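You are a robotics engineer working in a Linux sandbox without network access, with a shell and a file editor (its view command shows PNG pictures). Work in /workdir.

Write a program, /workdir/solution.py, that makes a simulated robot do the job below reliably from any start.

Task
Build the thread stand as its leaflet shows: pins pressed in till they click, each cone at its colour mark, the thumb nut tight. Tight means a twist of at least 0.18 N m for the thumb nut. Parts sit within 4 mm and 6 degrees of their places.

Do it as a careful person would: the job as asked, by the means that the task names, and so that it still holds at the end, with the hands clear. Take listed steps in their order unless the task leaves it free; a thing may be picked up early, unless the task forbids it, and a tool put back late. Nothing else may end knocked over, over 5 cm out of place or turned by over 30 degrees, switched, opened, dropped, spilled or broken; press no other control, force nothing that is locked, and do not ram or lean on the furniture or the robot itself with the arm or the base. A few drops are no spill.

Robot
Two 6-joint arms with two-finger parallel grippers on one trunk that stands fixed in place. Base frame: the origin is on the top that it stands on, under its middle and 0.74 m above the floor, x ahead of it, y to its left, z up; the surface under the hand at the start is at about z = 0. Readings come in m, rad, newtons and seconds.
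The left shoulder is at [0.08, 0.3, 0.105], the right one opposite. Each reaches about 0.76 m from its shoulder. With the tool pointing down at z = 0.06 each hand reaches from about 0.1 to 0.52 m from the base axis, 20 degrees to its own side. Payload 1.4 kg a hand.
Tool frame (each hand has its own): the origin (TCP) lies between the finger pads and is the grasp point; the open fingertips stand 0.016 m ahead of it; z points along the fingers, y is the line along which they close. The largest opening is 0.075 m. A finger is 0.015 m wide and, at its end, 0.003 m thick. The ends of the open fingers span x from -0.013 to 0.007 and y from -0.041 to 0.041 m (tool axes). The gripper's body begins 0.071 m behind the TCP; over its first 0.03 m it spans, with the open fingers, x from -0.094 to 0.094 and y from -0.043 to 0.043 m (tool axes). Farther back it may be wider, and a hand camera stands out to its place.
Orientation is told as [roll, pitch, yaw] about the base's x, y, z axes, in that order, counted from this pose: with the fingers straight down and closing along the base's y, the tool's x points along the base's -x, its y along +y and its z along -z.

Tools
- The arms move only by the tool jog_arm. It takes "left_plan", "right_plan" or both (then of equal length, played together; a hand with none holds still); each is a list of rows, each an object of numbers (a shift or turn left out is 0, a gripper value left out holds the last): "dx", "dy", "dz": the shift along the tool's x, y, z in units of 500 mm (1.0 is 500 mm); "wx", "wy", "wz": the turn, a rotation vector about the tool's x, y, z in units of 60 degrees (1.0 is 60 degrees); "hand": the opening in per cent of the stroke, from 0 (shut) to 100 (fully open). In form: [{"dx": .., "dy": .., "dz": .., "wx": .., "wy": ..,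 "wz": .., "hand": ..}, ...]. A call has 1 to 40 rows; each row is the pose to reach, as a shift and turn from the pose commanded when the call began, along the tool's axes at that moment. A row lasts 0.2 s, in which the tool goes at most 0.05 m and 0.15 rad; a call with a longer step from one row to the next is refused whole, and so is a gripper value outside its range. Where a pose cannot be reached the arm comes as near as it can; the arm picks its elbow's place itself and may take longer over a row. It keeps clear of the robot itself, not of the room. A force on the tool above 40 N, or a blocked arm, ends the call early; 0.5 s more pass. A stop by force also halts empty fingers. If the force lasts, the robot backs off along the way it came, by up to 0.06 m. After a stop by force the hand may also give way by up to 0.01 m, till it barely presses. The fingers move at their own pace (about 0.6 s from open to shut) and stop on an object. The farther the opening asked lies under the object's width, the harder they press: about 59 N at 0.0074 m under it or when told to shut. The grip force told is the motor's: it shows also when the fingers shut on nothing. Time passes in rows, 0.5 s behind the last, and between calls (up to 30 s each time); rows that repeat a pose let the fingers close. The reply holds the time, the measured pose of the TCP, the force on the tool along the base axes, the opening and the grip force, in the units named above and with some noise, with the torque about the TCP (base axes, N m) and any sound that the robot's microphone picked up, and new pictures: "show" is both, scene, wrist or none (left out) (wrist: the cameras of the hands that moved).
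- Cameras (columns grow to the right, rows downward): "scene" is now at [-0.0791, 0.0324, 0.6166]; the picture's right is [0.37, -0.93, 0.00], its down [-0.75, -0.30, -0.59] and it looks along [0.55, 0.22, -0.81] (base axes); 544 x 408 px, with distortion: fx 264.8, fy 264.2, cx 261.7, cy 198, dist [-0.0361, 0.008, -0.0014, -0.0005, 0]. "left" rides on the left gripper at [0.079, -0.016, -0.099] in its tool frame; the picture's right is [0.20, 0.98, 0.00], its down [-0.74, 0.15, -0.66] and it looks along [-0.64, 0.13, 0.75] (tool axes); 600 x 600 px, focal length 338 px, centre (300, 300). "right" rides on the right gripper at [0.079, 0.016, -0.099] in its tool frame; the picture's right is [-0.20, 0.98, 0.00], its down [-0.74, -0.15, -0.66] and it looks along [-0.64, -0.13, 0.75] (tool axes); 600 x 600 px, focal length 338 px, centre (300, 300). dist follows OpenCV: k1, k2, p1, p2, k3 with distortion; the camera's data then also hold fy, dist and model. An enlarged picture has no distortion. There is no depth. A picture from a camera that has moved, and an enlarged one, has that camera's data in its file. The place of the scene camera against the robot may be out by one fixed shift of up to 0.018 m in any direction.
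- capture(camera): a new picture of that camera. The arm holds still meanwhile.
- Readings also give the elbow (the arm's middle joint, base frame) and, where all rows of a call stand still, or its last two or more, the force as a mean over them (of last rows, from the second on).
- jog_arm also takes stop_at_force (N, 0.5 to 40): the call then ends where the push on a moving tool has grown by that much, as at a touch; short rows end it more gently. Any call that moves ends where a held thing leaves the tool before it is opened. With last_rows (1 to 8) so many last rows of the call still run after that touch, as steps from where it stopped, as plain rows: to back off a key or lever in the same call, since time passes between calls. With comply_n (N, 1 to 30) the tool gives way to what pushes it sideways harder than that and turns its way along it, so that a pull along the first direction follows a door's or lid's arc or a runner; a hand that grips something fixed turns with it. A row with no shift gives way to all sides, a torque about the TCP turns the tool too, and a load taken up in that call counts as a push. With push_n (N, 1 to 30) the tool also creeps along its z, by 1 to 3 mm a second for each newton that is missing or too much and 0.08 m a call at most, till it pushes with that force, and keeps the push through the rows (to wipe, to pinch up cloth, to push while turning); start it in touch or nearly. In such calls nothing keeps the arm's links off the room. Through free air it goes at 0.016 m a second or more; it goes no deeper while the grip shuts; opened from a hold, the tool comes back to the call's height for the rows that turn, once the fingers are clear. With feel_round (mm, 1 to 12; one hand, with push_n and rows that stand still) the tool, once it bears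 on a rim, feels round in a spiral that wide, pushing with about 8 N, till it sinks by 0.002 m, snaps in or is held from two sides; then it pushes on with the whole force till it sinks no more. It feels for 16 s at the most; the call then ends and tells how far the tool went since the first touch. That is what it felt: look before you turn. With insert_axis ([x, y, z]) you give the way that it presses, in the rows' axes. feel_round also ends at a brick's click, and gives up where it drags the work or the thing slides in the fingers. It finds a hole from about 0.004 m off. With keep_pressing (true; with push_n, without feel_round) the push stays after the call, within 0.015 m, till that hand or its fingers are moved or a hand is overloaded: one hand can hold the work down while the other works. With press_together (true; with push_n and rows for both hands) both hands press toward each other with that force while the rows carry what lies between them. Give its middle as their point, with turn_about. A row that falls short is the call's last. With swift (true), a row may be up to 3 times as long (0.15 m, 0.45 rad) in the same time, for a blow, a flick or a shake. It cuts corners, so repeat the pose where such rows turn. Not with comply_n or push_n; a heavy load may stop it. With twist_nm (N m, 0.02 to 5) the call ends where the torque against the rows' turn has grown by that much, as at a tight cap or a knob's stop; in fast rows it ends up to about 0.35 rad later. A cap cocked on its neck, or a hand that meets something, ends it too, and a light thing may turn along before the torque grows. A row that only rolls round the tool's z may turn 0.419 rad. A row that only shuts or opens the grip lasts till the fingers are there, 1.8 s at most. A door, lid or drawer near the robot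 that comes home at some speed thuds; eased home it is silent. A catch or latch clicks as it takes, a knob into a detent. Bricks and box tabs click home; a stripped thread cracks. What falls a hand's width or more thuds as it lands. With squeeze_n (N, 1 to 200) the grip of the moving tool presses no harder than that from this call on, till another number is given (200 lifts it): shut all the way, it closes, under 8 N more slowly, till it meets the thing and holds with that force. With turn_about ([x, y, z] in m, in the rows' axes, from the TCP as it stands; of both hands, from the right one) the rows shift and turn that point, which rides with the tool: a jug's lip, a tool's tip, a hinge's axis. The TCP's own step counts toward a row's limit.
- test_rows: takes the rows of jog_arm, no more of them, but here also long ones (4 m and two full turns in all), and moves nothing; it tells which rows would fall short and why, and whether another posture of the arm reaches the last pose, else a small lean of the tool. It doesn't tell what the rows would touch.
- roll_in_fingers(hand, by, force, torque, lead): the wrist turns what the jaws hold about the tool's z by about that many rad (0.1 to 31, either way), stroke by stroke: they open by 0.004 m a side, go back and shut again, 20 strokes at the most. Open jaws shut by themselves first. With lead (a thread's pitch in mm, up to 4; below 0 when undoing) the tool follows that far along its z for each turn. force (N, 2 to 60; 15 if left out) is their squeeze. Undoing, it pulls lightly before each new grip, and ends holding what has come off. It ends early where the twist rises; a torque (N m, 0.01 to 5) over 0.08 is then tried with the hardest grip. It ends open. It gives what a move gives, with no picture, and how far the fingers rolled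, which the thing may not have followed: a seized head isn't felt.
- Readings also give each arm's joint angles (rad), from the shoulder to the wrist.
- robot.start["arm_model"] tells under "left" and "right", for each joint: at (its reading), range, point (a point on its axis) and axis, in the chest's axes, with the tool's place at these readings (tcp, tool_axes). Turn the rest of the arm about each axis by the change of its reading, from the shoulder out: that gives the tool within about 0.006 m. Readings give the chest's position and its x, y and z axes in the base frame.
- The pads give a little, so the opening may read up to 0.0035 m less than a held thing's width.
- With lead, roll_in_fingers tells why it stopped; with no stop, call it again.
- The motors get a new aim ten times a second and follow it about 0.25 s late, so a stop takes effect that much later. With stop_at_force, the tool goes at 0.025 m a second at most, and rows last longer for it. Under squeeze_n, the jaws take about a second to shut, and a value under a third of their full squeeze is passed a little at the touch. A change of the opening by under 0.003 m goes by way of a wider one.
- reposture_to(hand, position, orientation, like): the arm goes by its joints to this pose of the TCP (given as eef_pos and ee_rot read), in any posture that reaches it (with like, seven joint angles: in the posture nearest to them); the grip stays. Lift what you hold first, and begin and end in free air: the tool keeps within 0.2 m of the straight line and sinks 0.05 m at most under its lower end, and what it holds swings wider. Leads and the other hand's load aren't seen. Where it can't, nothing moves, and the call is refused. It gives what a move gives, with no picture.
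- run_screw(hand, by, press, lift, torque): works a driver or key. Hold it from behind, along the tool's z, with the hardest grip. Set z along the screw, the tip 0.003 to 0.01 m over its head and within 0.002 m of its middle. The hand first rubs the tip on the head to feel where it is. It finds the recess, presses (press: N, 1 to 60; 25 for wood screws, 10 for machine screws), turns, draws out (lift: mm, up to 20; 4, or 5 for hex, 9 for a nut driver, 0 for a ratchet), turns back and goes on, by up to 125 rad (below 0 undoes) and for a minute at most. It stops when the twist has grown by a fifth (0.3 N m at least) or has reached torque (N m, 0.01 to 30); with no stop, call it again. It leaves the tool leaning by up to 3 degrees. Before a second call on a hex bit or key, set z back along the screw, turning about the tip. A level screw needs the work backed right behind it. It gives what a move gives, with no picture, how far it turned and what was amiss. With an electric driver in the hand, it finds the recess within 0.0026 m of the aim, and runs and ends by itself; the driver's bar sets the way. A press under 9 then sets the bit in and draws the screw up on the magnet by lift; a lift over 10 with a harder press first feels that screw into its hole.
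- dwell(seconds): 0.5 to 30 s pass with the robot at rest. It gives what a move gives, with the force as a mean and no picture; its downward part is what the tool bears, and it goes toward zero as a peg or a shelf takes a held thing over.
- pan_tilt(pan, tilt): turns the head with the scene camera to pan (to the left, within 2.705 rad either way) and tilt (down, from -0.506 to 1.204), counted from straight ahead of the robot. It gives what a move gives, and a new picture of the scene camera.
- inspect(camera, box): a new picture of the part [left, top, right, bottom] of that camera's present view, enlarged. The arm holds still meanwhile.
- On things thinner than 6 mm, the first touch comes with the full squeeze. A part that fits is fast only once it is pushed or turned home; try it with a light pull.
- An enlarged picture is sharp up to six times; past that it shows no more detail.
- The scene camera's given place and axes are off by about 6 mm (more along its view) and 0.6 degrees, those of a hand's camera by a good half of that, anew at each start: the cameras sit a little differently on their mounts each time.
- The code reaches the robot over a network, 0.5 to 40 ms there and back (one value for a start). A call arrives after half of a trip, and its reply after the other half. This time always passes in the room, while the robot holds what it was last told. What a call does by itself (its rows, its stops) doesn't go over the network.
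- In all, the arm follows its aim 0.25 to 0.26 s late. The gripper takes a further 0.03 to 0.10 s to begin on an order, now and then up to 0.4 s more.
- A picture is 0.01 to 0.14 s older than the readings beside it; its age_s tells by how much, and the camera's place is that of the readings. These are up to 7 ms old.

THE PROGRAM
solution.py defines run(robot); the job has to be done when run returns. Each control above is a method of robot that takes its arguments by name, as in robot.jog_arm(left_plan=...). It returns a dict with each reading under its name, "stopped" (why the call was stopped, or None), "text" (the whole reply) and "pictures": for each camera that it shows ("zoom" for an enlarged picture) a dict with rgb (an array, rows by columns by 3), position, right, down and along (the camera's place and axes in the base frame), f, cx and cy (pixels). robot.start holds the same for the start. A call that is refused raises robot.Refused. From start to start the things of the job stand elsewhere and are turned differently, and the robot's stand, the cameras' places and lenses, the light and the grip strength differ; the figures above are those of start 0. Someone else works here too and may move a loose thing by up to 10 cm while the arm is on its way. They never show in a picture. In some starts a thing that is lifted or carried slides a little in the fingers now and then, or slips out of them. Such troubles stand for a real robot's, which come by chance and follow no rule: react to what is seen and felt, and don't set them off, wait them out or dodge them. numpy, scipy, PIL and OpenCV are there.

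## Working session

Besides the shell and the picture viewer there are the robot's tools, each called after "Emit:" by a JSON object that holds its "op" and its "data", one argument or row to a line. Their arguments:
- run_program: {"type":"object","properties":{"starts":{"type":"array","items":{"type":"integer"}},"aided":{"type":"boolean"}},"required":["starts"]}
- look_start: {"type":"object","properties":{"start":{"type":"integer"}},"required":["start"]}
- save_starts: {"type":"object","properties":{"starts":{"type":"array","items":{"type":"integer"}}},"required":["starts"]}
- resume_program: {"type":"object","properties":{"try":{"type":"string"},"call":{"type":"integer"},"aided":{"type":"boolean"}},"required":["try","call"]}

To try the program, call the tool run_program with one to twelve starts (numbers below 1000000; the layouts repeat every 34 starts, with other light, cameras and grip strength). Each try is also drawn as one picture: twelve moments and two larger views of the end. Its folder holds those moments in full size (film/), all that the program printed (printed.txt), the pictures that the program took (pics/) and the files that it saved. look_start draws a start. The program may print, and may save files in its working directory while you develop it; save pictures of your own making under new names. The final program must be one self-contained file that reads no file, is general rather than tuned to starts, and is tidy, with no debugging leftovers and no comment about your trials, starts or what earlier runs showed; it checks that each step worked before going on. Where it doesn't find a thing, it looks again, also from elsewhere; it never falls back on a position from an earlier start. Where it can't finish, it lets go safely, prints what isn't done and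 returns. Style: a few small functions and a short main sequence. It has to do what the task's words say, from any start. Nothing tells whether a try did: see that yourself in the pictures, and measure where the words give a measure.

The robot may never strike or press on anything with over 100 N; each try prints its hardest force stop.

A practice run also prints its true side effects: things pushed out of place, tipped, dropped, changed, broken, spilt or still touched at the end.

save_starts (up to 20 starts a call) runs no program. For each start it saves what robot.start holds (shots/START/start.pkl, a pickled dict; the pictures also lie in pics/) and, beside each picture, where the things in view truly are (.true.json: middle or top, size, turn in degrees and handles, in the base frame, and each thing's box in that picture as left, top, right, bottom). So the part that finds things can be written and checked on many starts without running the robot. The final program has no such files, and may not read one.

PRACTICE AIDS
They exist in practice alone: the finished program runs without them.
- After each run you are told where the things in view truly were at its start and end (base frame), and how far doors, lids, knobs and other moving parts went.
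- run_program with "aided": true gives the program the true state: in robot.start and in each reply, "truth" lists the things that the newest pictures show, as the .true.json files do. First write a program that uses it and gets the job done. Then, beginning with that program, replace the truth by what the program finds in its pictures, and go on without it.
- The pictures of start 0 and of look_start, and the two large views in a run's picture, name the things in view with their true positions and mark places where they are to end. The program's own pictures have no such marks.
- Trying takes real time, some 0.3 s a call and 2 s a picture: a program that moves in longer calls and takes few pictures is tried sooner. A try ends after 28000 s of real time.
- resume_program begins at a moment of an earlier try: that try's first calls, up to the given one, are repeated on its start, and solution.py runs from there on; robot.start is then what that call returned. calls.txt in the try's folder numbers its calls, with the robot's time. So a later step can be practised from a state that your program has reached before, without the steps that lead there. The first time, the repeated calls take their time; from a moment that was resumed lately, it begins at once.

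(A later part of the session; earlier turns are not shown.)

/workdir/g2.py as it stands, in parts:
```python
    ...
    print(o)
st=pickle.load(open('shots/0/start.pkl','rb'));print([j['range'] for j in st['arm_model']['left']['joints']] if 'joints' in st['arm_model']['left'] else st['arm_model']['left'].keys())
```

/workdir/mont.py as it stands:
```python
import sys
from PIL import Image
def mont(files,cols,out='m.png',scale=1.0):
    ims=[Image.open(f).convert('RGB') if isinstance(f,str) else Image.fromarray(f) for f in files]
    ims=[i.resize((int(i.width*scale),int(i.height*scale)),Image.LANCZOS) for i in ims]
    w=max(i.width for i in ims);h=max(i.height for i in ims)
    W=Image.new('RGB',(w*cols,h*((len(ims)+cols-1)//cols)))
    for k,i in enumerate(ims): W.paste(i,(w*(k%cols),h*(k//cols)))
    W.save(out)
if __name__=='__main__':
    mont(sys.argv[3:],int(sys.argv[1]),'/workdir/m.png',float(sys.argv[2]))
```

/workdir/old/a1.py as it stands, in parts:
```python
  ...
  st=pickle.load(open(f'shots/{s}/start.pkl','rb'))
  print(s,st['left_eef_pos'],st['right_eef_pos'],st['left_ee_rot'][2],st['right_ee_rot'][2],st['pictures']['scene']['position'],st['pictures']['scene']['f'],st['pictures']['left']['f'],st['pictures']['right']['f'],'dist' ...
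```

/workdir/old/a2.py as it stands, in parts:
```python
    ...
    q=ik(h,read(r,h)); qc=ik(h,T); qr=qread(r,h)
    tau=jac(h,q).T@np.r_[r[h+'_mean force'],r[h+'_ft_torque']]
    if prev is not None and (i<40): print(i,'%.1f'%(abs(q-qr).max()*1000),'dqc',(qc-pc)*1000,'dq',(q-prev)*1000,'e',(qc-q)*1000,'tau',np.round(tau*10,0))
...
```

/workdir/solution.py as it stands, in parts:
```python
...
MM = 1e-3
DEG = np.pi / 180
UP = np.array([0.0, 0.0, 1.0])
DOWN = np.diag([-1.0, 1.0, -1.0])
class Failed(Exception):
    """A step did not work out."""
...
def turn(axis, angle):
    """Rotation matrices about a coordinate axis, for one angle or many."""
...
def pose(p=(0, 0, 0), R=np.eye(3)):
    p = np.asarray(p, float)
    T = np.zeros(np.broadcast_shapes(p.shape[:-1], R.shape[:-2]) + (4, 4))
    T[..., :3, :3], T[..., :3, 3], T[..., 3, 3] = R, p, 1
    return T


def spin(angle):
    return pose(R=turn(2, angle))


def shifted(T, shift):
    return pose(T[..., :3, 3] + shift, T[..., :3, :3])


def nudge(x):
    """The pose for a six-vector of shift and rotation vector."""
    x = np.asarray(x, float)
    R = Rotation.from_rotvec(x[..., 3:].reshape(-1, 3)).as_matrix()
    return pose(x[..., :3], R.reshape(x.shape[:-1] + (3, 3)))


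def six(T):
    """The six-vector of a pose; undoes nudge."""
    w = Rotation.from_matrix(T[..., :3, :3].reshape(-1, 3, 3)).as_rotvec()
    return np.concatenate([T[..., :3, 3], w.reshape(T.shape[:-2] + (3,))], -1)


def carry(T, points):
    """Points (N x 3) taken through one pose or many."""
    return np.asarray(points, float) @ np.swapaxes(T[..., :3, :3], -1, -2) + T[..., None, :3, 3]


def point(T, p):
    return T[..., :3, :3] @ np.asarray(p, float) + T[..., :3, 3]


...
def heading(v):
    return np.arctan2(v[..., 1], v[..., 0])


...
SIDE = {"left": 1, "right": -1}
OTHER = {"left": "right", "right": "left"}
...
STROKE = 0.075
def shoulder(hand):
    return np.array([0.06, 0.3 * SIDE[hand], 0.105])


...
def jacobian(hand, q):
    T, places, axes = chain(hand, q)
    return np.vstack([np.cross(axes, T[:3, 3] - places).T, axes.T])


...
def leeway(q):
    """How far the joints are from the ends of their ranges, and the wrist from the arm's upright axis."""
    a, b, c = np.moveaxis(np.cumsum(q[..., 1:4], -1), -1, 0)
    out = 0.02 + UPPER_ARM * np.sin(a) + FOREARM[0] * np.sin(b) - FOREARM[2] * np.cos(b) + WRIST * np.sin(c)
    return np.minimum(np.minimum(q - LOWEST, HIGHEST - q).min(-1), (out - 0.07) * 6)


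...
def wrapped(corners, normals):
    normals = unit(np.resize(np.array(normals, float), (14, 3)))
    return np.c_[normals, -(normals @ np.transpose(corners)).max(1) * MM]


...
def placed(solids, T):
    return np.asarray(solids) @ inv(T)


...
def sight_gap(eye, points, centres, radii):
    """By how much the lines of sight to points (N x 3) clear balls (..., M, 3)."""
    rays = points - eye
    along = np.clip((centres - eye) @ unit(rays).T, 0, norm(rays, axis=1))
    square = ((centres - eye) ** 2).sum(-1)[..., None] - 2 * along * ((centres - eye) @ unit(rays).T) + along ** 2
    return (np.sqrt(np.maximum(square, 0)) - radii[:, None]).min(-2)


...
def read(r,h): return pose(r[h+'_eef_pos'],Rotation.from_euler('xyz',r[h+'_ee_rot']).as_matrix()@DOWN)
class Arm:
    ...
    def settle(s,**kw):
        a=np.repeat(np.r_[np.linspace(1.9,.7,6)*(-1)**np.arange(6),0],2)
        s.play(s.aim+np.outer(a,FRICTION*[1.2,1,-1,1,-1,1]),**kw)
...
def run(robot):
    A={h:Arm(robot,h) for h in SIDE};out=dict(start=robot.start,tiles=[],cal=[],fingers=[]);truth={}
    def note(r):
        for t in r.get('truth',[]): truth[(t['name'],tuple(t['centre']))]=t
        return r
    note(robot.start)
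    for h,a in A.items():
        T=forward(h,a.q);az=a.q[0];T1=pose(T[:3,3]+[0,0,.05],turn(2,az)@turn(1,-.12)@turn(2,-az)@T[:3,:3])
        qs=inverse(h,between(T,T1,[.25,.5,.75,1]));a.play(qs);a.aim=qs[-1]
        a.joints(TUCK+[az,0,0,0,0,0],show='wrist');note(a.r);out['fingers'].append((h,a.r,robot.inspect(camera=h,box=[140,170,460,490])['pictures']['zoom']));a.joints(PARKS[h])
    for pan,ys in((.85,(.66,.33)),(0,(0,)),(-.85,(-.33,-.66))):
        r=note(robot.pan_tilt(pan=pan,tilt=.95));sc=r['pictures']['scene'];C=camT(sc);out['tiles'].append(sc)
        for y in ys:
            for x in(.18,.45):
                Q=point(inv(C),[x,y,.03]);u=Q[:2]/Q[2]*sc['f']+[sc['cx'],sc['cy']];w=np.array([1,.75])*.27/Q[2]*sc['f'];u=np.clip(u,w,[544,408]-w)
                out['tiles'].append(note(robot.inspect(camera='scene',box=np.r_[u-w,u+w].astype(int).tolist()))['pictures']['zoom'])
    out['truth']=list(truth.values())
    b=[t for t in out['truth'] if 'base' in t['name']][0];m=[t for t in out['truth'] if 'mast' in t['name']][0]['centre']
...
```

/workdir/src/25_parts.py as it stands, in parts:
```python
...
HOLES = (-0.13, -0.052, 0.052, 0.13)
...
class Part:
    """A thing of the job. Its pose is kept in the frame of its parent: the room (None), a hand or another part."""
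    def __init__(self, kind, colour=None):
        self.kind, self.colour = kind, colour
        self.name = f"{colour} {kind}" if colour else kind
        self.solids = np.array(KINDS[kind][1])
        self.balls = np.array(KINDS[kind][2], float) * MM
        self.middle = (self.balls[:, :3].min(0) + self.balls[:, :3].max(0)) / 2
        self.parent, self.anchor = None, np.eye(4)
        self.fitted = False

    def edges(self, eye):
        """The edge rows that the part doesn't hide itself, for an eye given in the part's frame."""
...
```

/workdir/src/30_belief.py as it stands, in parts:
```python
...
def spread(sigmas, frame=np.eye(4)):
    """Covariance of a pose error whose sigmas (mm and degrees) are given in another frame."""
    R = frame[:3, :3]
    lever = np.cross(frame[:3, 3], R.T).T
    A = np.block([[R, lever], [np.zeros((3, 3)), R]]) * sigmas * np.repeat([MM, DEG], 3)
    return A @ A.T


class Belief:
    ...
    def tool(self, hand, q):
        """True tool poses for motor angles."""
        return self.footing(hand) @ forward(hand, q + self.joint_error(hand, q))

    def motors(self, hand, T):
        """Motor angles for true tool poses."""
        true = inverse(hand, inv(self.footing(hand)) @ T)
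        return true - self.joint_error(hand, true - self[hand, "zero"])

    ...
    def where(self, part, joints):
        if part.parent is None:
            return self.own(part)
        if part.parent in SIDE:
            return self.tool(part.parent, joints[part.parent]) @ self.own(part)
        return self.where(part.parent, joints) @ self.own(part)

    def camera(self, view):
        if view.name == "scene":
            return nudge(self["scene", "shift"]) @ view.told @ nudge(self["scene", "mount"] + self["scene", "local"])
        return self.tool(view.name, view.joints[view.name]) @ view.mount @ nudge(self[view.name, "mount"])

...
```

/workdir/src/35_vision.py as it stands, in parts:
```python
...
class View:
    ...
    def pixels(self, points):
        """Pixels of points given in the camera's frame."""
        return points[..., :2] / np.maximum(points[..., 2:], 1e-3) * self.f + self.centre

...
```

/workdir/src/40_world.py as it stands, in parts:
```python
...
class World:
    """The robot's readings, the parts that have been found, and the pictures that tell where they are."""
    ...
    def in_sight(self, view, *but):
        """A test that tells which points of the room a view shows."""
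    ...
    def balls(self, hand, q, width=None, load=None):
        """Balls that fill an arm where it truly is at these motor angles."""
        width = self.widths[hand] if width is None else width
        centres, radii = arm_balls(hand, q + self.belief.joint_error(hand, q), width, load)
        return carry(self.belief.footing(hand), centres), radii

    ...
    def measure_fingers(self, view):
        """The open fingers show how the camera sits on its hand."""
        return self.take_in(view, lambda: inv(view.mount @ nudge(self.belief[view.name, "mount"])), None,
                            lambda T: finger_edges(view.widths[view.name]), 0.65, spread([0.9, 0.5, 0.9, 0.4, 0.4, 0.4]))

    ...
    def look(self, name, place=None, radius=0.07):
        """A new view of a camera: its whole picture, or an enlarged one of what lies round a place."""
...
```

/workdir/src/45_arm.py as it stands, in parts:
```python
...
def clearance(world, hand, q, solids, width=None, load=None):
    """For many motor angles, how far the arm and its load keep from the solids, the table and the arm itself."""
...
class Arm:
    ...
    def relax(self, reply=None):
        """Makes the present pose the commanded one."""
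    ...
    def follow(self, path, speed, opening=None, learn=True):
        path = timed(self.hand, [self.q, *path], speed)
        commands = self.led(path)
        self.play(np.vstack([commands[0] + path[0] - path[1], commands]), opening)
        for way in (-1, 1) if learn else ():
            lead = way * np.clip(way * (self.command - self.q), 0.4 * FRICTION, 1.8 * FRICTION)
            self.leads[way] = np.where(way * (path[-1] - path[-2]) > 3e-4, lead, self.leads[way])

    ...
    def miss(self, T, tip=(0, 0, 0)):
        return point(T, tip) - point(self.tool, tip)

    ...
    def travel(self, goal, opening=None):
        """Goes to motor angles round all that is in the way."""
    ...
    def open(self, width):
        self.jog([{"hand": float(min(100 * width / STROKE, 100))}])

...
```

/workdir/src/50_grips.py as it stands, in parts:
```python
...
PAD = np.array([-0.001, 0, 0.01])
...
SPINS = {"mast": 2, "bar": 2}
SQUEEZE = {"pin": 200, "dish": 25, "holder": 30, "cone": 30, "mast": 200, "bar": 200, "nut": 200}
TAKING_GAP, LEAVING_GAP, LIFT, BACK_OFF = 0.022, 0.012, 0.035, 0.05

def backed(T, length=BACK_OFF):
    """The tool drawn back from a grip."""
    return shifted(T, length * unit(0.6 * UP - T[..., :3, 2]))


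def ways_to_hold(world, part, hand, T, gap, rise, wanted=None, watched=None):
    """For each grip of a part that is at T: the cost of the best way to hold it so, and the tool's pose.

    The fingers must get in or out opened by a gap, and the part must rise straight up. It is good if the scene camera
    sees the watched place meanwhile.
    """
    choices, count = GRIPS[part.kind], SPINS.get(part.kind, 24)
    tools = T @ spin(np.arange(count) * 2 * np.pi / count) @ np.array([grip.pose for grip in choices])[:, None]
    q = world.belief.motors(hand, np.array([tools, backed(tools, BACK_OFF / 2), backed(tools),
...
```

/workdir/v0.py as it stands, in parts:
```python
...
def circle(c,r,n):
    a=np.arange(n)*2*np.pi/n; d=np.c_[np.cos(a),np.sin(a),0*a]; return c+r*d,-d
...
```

```bash
cd /workdir; python3 - <<'EOF'
s=open('src/50_grips.py').read()
a=s.index('PAD = ');b=s.index('SPINS =')
s=s[:a]+'''TIP, PAD = np.array([-0.001, 0, 0.01]), np.array([-0.002, 0, 0.004])
Grip = namedtuple("Grip", "pose width cost")


def grips(place, leans, best_lean, width, cost=0.0, axes=np.eye(3), pad=TIP):
    """Tool poses in a part's frame, with the pads about a place (mm) and the fingers leaning by these degrees."""
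    return [Grip(pose(np.multiply(place, MM), axes @ turn(1, -lean * DEG) @ DOWN) @ pose(-pad), width * MM,
                 cost + min(((lean - best_lean) / 45) ** 2, 2)) for lean in leans]


def all_round(step):
    return [*range(-180, -60, 20), *range(-60, 61, step), *range(80, 180, 20)]


GRIPS = {
    "pin": grips(68 * UP, range(-30, 76, 10), 25, 8, pad=PAD) + grips(40 * UP, all_round(30), 25, 8, 3),
    "dish": grips(11.5 * UP, all_round(12), 25, 58),
    "holder": grips(11.5 * UP, all_round(12), 20, 33),
    "cone": grips(80 * UP, range(-84, 85, 12), 25, 36) + grips(50 * UP, all_round(15), 0, 41, 0.6),
    "mast": [grip for width, axes in ((12, np.eye(3)), (16, turn(2, np.pi / 2)))
             for height, cost, pad in ((170, 0, PAD), (140, 0.2, PAD), (95, 1, TIP))
             for grip in grips(height * UP, range(-108, 109, 12), 50, width, cost, axes, pad)],
    "bar": [grip for x, cost in ((0, 0), (-35, 0.3), (-70, 1.5), (70, 2.5))
            for grip in grips((x, 0, 3), range(-32, 49, 8), 25, 18, cost)]
           + [grip for x, cost in ((28, 0), (-60, 1.5)) for side in (1, -1)
              for grip in grips((x, 0, 4), range(-30, 31, 15), 0, 8, cost, turn(0, side * np.pi / 2), PAD)],
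    "nut": grips(11.5 * UP, all_round(15) + [22, 38, 70], 30, 28),
}
'''+s[b:]
a=s.index('def ways_to_hold')
s=s[:a]+'''def hold_costs(world, part, hand, tools, grip, gap, rise, solids, watched=None):
    """What each of these tool poses costs: the fingers, opened by a gap, must get in or out, and the part must rise."""
    q = world.belief.motors(hand, np.array([tools, backed(tools, BACK_OFF / 2), backed(tools),
                                            shifted(tools, UP * rise / 2), shifted(tools, UP * rise)]))
    room = leeway(q).min(0)
    costs = np.where(room > 0.045, 0.04 / np.maximum(room - 0.02, 0.01) + (q[0, :, 4:] ** 2) @ [0.4, 0.12], np.inf)
    at = np.flatnonzero(np.isfinite(costs))
    if len(at):
        with_part = np.concatenate([solids, placed(part.solids, tools[0] @ inv(grip.pose))])
        opened = clearance(world, hand, q[:3, at].reshape(-1, 6), with_part, min(grip.width + gap, STROKE))
        risen = clearance(world, hand, q[3:, at].reshape(-1, 6), solids, grip.width)
        gaps = np.r_[opened, risen].reshape(5, -1)
        costs[at] += np.where(gaps.min(0) > 0.0005, grip.cost + (0.002 / np.maximum(gaps, 0.001)).sum(0), np.inf)
        if watched is not None:
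            centres, radii = world.balls(hand, q[4, at], grip.width)
            costs[at] += 0.8 * (sight_gap(world.camera("scene")[:3, 3], watched[None], centres, radii)[:, 0] < 0.006)
    return costs


def ways_to_hold(world, part, hand, T, gap, rise, choices=None, watched=None):
    """For each grip of a part that is at T, or turned in a way that looks the same: the least cost and its tool pose."""
    count = SPINS.get(part.kind, 24)
    turned, solids = T @ spin(np.arange(count) * 2 * np.pi / count), world.solids(hand, part)
    ways = []
    for grip in choices or GRIPS[part.kind]:
        costs = hold_costs(world, part, hand, turned @ grip.pose, grip, gap, rise, solids, watched)
        ways.append((costs.min(), turned[costs.argmin()] @ grip.pose))
    return [np.array(column) for column in zip(*ways)]


'''
s=s.replace("0.022, 0.012, 0.035, 0.05","0.024, 0.014, 0.035, 0.045").replace("0.6 * UP - T","0.35 * UP - T")
open('src/50_grips.py','w').write(s)
EOF
cat > src/60_handling.py <<'EOF'
# ---------------------------------------------------------------- taking parts and letting them go

class Lost(Failed):
    """A part is not where it was thought to be."""

    def __init__(self, part):
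        super().__init__(f"the {part.name} is not where it was")
        self.part = part


def use(world, hand):
    """An arm, after the other has gone out of its way."""
    other = world.arms[OTHER[hand]]
    if not other.load:
        other.travel(PARKED[other.hand])
    return world.arms[hand]


def straying(world, part):
    """Covariance of a move that a part may have made unseen: slid in the fingers, or pushed over the table."""
    if part.parent in SIDE:
        return spread([4, 0.4, 4, 1, 7, 1], inv(world.belief.own(part)) @ pose(PAD))
    level = pose(part.middle, world.where(part)[:3, :3].T)
    return spread([5, 5, 0, 0, 0, 2] if part.kind in ("base", "rack", "board") else [7, 7, 2, 2, 2, 5], level)


def sight(world, camera, part, *others, place=None, radius=None):
    """Measures a part, after some others near it, in a new picture. Gives the share of its edges that were found."""
    place = point(world.where(part), part.middle) if place is None else place
    view = world.look(camera, place, radius or part.size + 0.035)
    return [world.measure(view, each, straying(world, each)) for each in (*others, part)][-1]


def grasp(world, arm, part, grip):
    """Shuts the fingers on a part, which they centre and square, and checks that they hold it."""
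    T = inv(arm.tool) @ world.where(part)
    arm.shut(SQUEEZE[part.kind])
    if not -0.0055 < arm.width - grip.width < 0.004:
        arm.open(grip.width + TAKING_GAP)
        arm.slide(backed(arm.tool))
        raise Failed(f"the fingers missed the {part.name}")
    turns = spin(np.arange(0, 2 * np.pi, 2 * np.pi / SPINS.get(part.kind, 360)))
    errors = six(T @ turns @ grip.pose)
    error = errors[norm(errors[:, 3:], axis=1).argmin()] * [1, 0, 1, 0, 1, 0]
    anchor = nudge(error) @ inv(grip.pose)
    world.belief.put(part, anchor, [1.2, 0.6, 1.2, 0.8, 2, 0.8], arm.hand, inv(anchor) @ pose(PAD))
    part.held_width = arm.width


def check_hold(world, arm, part):
    if arm.width < min(part.held_width - 0.003, 0.7 * part.held_width):
        world.add(part, world.where(part), [20] * 6)
        raise Lost(part)


def reach_for(world, arm, part, tool, grip):
    """Brings the open fingers round a part by sight. Tells False if the part is not where the reach was planned for."""
    before = world.where(part)
    held = inv(before) @ tool
    support = [part.parent] if isinstance(part.parent, Part) else []
    arm.travel(arm.motors(backed(tool)), grip.width + TAKING_GAP)
    for length in (0.022, 0):
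        if (sight(world, arm.hand, part, *support) or 0) < 0.5 and length and (sight(world, "scene", part) or 0) < 0.5:
            raise Lost(part)
        move = six(inv(tool) @ world.where(part) @ held)
        if length and (norm(move[:3]) > 0.007 or norm(move[3:]) > 7 * DEG):
            return False
        arm.settle(backed(world.where(part) @ held, length), 0.003 if length else 0.0012)
    return True


def take(world, hand, part, later_costs):
    """Picks a part up with the grip that costs least, now and later."""
    arm = use(world, hand)
    for _ in range(4):
        costs, tools = ways_to_hold(world, part, hand, world.where(part), TAKING_GAP, LIFT)
        best = (costs + later_costs).argmin()
        if not np.isfinite((costs + later_costs)[best]):
            break
        if reach_for(world, arm, part, tools[best], GRIPS[part.kind][best]):
            grasp(world, arm, part, GRIPS[part.kind][best])
            arm.slide(shifted(arm.tool, LIFT * UP), 0.15, learn=False)
            check_hold(world, arm, part)
            sight(world, hand, part)
            return arm
    raise Failed(f"found no way to take the {part.name}")


def present_grip(world, part):
    return Grip(inv(world.belief.own(part)), part.held_width + 0.002, 0)


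EOF
python3 - <<'EOF'
s=open('/workdir/src/25_parts.py').read()
s=s.replace("""        self.parent, self.anchor = None, np.eye(4)
        self.fitted = False""","""        self.size = (norm(self.balls[:, :3] - self.middle, axis=1) + self.balls[:, 3]).max()
        self.parent, self.anchor, self.held_width, self.fitted = None, np.eye(4), 0.0, False""")
open('/workdir/src/25_parts.py','w').write(s)
EOF
mkdir -p dev; cat > dev/trace.py <<'EOF'
# ---- development tracing (not part of the final program)
import pickle,time,os,traceback
np.set_printoptions(precision=1,suppress=True,linewidth=250)
LOG=open('log.txt','w');MD=np.repeat([MM,DEG],3);os.makedirs('ov',exist_ok=True)
ST=dict(clock=0,n=0,truth={},reply=None)
def log(*a): print('%6.1f'%ST['clock'],*a,file=LOG,flush=True)
_note=World.note
def note(s,r):
    ST['clock']=r['clock'];ST['reply']=r
    for k in r:
        if not k.startswith(('left_','right_')) and k not in('clock','text','pictures','truth','chest position','chest axes','head pan, tilt','arm_model') and r[k]: log('  !',k,r[k])
    return _note(s,r)
World.note=note
def overlay(W,v,p,c,rows=None):
    if not hasattr(v,'ov'): v.ov=(255*(v.rgb/255)**.75).astype('u1');ST['n']+=1;v.id=ST['n']
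    P=W.belief.where(p,v.joints);T=inv(W.belief.camera(v))@P;rows=p.edges(inv(T)[:3,3]);rows=rows[W.in_sight(v,p)(carry(P,rows[:,:3]))]
    for u in v.pixels(carry(T,rows[:,:3])): cv2.circle(v.ov,(int((u[0]-.5)*16),int((u[1]-.5)*16)),10,c,-1,cv2.LINE_AA,4)
    cv2.imwrite('ov/%03d.jpg'%v.id,v.ov[...,::-1],[1,92]);return len(rows)
_measure=World.measure
def measure(s,v,p,*a,**k):
    rel=lambda:inv(s.belief.camera(v))@s.belief.where(p,v.joints)@pose(p.middle)
    T0=rel();sh=_measure(s,v,p,*a,**k)
    if sh is not None or not ST.get('quiet'):
        n=overlay(s,v,p,(0,255,0) if (sh or 0)>=.5 else (255,0,0));log(f'  see#{v.id} {v.name} {p.name} share {sh or 0:.2f} of {n} d',six(inv(T0)@rel())/MD)
    return sh
World.measure=measure
def traced_call(owner,name):
    f=owner[name] if isinstance(owner,dict) else getattr(owner,name)
    def g(*a,**k):
        log(name,*[x.name if isinstance(x,Part) else x.hand if isinstance(x,Arm) else x for x in a if isinstance(x,(Part,Arm,str))])
        try: return f(*a,**k)
        except Failed as e: log(' FAIL in',name,e);raise
    if isinstance(owner,dict): owner[name]=g
    else: setattr(owner,name,g)
_slide=Arm.slide
def slide(s,T,*a,**k):
    m=s.miss(T);_slide(s,T,*a,**k);log('  slide',m/MM,'miss',s.miss(T)/MM,'lead',(s.command-s.q)*1e3,'F',np.array(ST['reply'][s.hand+'_ft_force']),'w %.1f'%(s.width*1e3))
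Arm.slide=slide
_push=Arm.push
def push(s,T,F,*a,**k):
    _push(s,T,F,*a,**k);r=ST['reply'];w=np.r_[r[s.hand+'_ft_force'],r[s.hand+'_ft_torque']]
    log('  push',F,'miss',s.miss(T)/MM,'lead',(s.command-s.q)*1e3,'F',w[:3],'tau*10',jacobian(s.hand,s.q).T@w*10)
Arm.push=push
_shut=Arm.shut
def shut(s,f): _shut(s,f);log('  shut w %.1f'%(s.width*1e3),ST['reply'][s.hand+'_finger_force'])
Arm.shut=shut
traced_call(Arm,'travel')
for n in 'take reach_for grasp fit hand_over put_down survey find search calibrate tighten fetch recover install check_fitted'.split():
    if n in globals(): traced_call(globals(),n)
EOF
cat > dev/t1.py <<'EOF'
NAMES={'thread stand base':'base','cone dish':'dish','cone holder':'holder','steel mast':'mast','thread guide bar':'bar','spool pin':'pin','thumb nut':'nut','fittings board':'rack','cone board':'board'}
def begin(robot):
    W=World(robot);W.arms={h:Arm(W,h) for h in SIDE};truth={}
    for h,a in W.arms.items():
        W.measure_fingers(W.view(h,W.pictures[h]))
        T=a.tool;a.follow([a.motors(pose(T[:3,3]+.05*UP,turn(1,-.2)@T[:3,:3])),TUCKED,PARKED[h]],.8,learn=False)
    V=[]
    for y in(.66,.33,0,-.33,-.66):
        for x in(.18,.45): V.append(W.look('scene',np.array([x,y,.03]),.2))
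        for t in robot.capture(camera='scene')['truth']: truth[t['name'],tuple(t['centre'])]=t
    for t in robot.start['truth']: truth[t['name'],tuple(t['centre'])]=t
    for t in truth.values():
        if t['name'] in NAMES or 'thread cone' in t['name']:
            p=Part('cone',t['name'].split()[0]) if 'thread cone' in t['name'] else Part(NAMES[t['name']]);k=p.kind
            if any(norm(W.where(o)[:2,3]-t['centre'][:2])<.012 for o in W.all(k)): continue
            R=turn(2,(t['yaw']+90*(k in('rack','board')))*DEG)
            W.add(p,pose([*t['centre'][:2],t['foot_top_z'][0]],R)@pose((0,.008*(k=='base'),0)),[3,3,.1,.05,.05,1] if k in('base','rack','board') else [3,3,1,1,1,1])
    rack=W.all('rack')[0];base=W.all('base')[0]
    for p in W.all('pin')+W.all('mast'): W.add(p,inv(W.where(rack))@W.where(p),[.5,.5,.3,1,1,1],rack)
    W.furniture.append(placed(wrapped([(160,80,0),(160,600,0),(355,80,270),(355,600,270),(400,80,0)],[(-1,0,.72),(0,1,0),(0,-1,0),UP,-UP,(1,0,0)]),W.where(rack)))
    ST['quiet']=1
    for p in sorted(W.parts,key=lambda p:-p.size):
        for v in V: W.measure(v,p)
    ST['quiet']=0
    for h in SIDE:
        a=use(W,h);a.travel(TUCKED+[heading(W.where(base)[:3,3]-shoulder(h))-.4*SIDE[h],0,0,0,0,0]);v=W.look(h);W.measure_fingers(v)
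        for p in(base,rack,W.all('board')[0]): W.measure(v,p)
    return W,base,rack
def run(robot):
  try:
    W,base,rack=begin(robot)
    for n,(p,x) in enumerate(zip(W.all('pin'),HOLES)):
        seat=lambda:W.where(base)@pose((x,0,.018));h='right'
        a=take(W,h,p,ways_to_hold(W,p,h,shifted(seat(),-.012*UP),LEAVING_GAP,.035,None,seat()[:3,3])[0])
        c,tools=ways_to_hold(W,p,h,seat(),LEAVING_GAP,.025,[present_grip(W,p)],seat()[:3,3]);S=inv(seat())@tools[0]@W.belief.own(p)
        goal=lambda g,off=(0,0,0):shifted(seat()@S,g*UP+off)@inv(W.belief.own(p));tip=lambda:W.belief.own(p)[:3,3]
        rel=lambda:log('    rel',six(inv(seat()@S)@W.where(p))/MD)
        a.travel(a.motors(goal(.025)))
        for g in(.012,.004):
            a.settle(goal(g),.0007,tip())
            for cam in(h,'scene'): sight(W,cam,p,base,place=seat()[:3,3]+.02*UP,radius=.07);rel()
        off=np.array([0,[0,0,.0015,.0025][n],0])
        a.settle(goal(.002,off),.0004,tip());rel()
        if n<3:
            a.slide(goal(-.005,off),.05,learn=False);rel()
            for F in(4,10,16,22,28):
                z=point(inv(seat()),W.where(p)[:3,3])[2];a.push(goal(z-.001,off),-F*UP,tip());rel()
                if 'click' in ST['reply']['text']: break
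        else:
            r=a.jog([{}]*5,push_n=20,feel_round=4,insert_axis=(a.tool[:3,:3].T@-UP).tolist());log(r['text'][:600]);rel()
        sight(W,h,p,base,place=seat()[:3,3],radius=.04)
        a.relax();rel();a.open(.025);W.add(p,inv(W.where(base))@W.where(p),[1,1,3,1,1,1],base);a.slide(backed(a.tool));sight(W,h,p,base);log('own',six(W.belief.own(p))/MD)
  except Exception: log(traceback.format_exc())
EOF
cat > mk.sh <<'EOF'
#!/bin/bash
cd /workdir; cat src/[0-9][0-9]_*.py "$@" > solution.py; python3 -c "import ast;ast.parse(open('solution.py').read())"; wc -l solution.py
EOF
chmod +x mk.sh; ./mk.sh dev/trace.py dev/t1.py
```

```text
1358 solution.py
```

Emit:
{"op": "run_program", "data": {
  "starts": [2],
  "aided": true
}}

```text
start 2: the program ran to its end; ended at 20 s after 21 calls; force stops 0; side effects: none; picture: runs/009_start2/film.png
truly, at the start (base frame, m): thread stand base middle [0.36, 0.055, 0.018], turned -90.0 degrees; cone dish middle [0.136, 0.467, 0.007], turned -25.0 degrees; cone holder middle [0.242, 0.062, 0.02], turned -137.0 degrees; yellow thread cone middle [0.458, 0.38, 0.067], turned 90.0 degrees; cone dish middle [0.283, 0.286, 0.019], turned 32.0 degrees; cone holder middle [0.46, -0.3, 0.036], turned -162.0 degrees; green thread cone middle [0.428, 0.554, 0.055], turned 24.0 degrees; cone dish middle [0.379, 0.302, 0.019], turned 135.0 degrees; cone holder middle [0.316, -0.372, 0.036], turned 169.0 degrees; red thread cone middle [0.454, 0.457, 0.067], turned 75.0 degrees; cone dish middle [0.48, 0.116, 0.007], turned -168.0 degrees; cone holder middle [0.256, -0.115, 0.02], turned -32.0 degrees; blue thread cone middle [0.468, 0.259, 0.067], turned 55.0 degrees; steel mast middle [0.48, -0.355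, 0.117], turned -90.0 degrees; thread guide bar middle [0.37, -0.168, 0.028], turned 0.0 degrees; spool pin middle [0.405, -0.22, 0.052], turned 90.0 degrees
truly, at the end (base frame, m): thread stand base middle [0.36, 0.055, 0.018], turned -90.0 degrees; cone holder middle [0.242, 0.062, 0.02], turned -137.0 degrees; yellow thread cone middle [0.458, 0.38, 0.067], turned 90.0 degrees; cone dish middle [0.283, 0.286, 0.019], turned 32.0 degrees; cone holder middle [0.46, -0.3, 0.036], turned -162.0 degrees; green thread cone middle [0.428, 0.554, 0.055], turned 24.0 degrees; cone dish middle [0.379, 0.302, 0.019], turned 135.0 degrees; cone holder middle [0.316, -0.372, 0.036], turned 169.0 degrees; red thread cone middle [0.454, 0.457, 0.067], turned 75.0 degrees; cone dish middle [0.48, 0.116, 0.007], turned -168.0 degrees; cone holder middle [0.256, -0.115, 0.02], turned -32.0 degrees; blue thread cone middle [0.468, 0.259, 0.067], turned 55.0 degrees; steel mast middle [0.48, -0.355, 0.117], turned -90.0 degrees; thread guide bar middle [0.37, -0.168, 0.028], turned 0.0 degrees; spool pin middle [0.405, -0.22, 0.052], turned 90.0 degrees; spool pin middle [0.405, -0.27, 0.052], turned 90.0 degrees
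```

```bash
cd /workdir; cut -c1-130 runs/009_start2/log.txt | awk 'NR>28' | tail -70
```

```text
(no output)
```

```bash
cd /workdir; cut -c1-160 runs/009_start2/log.txt | tail -30; tail -22 runs/009_start2/calls.txt | cut -c1-100
```

```text
   6.8   ! left joints allow a turn about the tool's z of [0.524, -3.316]
  13.7   ! right joints allow a turn about the tool's z of [3.316, -0.524]
  13.7 Traceback (most recent call last):
  File "solution.py", line 1336, in run
    W,base,rack=begin(robot)
                ~~~~~^^^^^^^
  File "solution.py", line 1323, in begin
    rack=W.all('rack')[0];base=W.all('base')[0]
         ~~~~~~~~~~~~~^^^
IndexError: list index out of range

1 6.8 s jog_arm
2 13.7 s jog_arm
3 15.4 s pan_tilt
4 15.4 s inspect
5 15.4 s inspect
6 15.4 s capture
7 16.8 s pan_tilt
8 16.8 s inspect
9 16.9 s inspect
10 16.9 s capture
11 18.4 s pan_tilt
12 18.5 s inspect
13 18.5 s inspect
14 18.5 s capture
15 20.0 s pan_tilt
16 20.0 s inspect
17 20.0 s inspect
18 20.0 s capture
19 20.0 s inspect
20 20.1 s inspect
21 20.1 s capture
```

```bash
cd /workdir; python3 mont.py 7 0.42 $(for s in $(seq 0 33); do echo shots/$s/pics/000_scene.png; done)
```

```text
(no output)
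```

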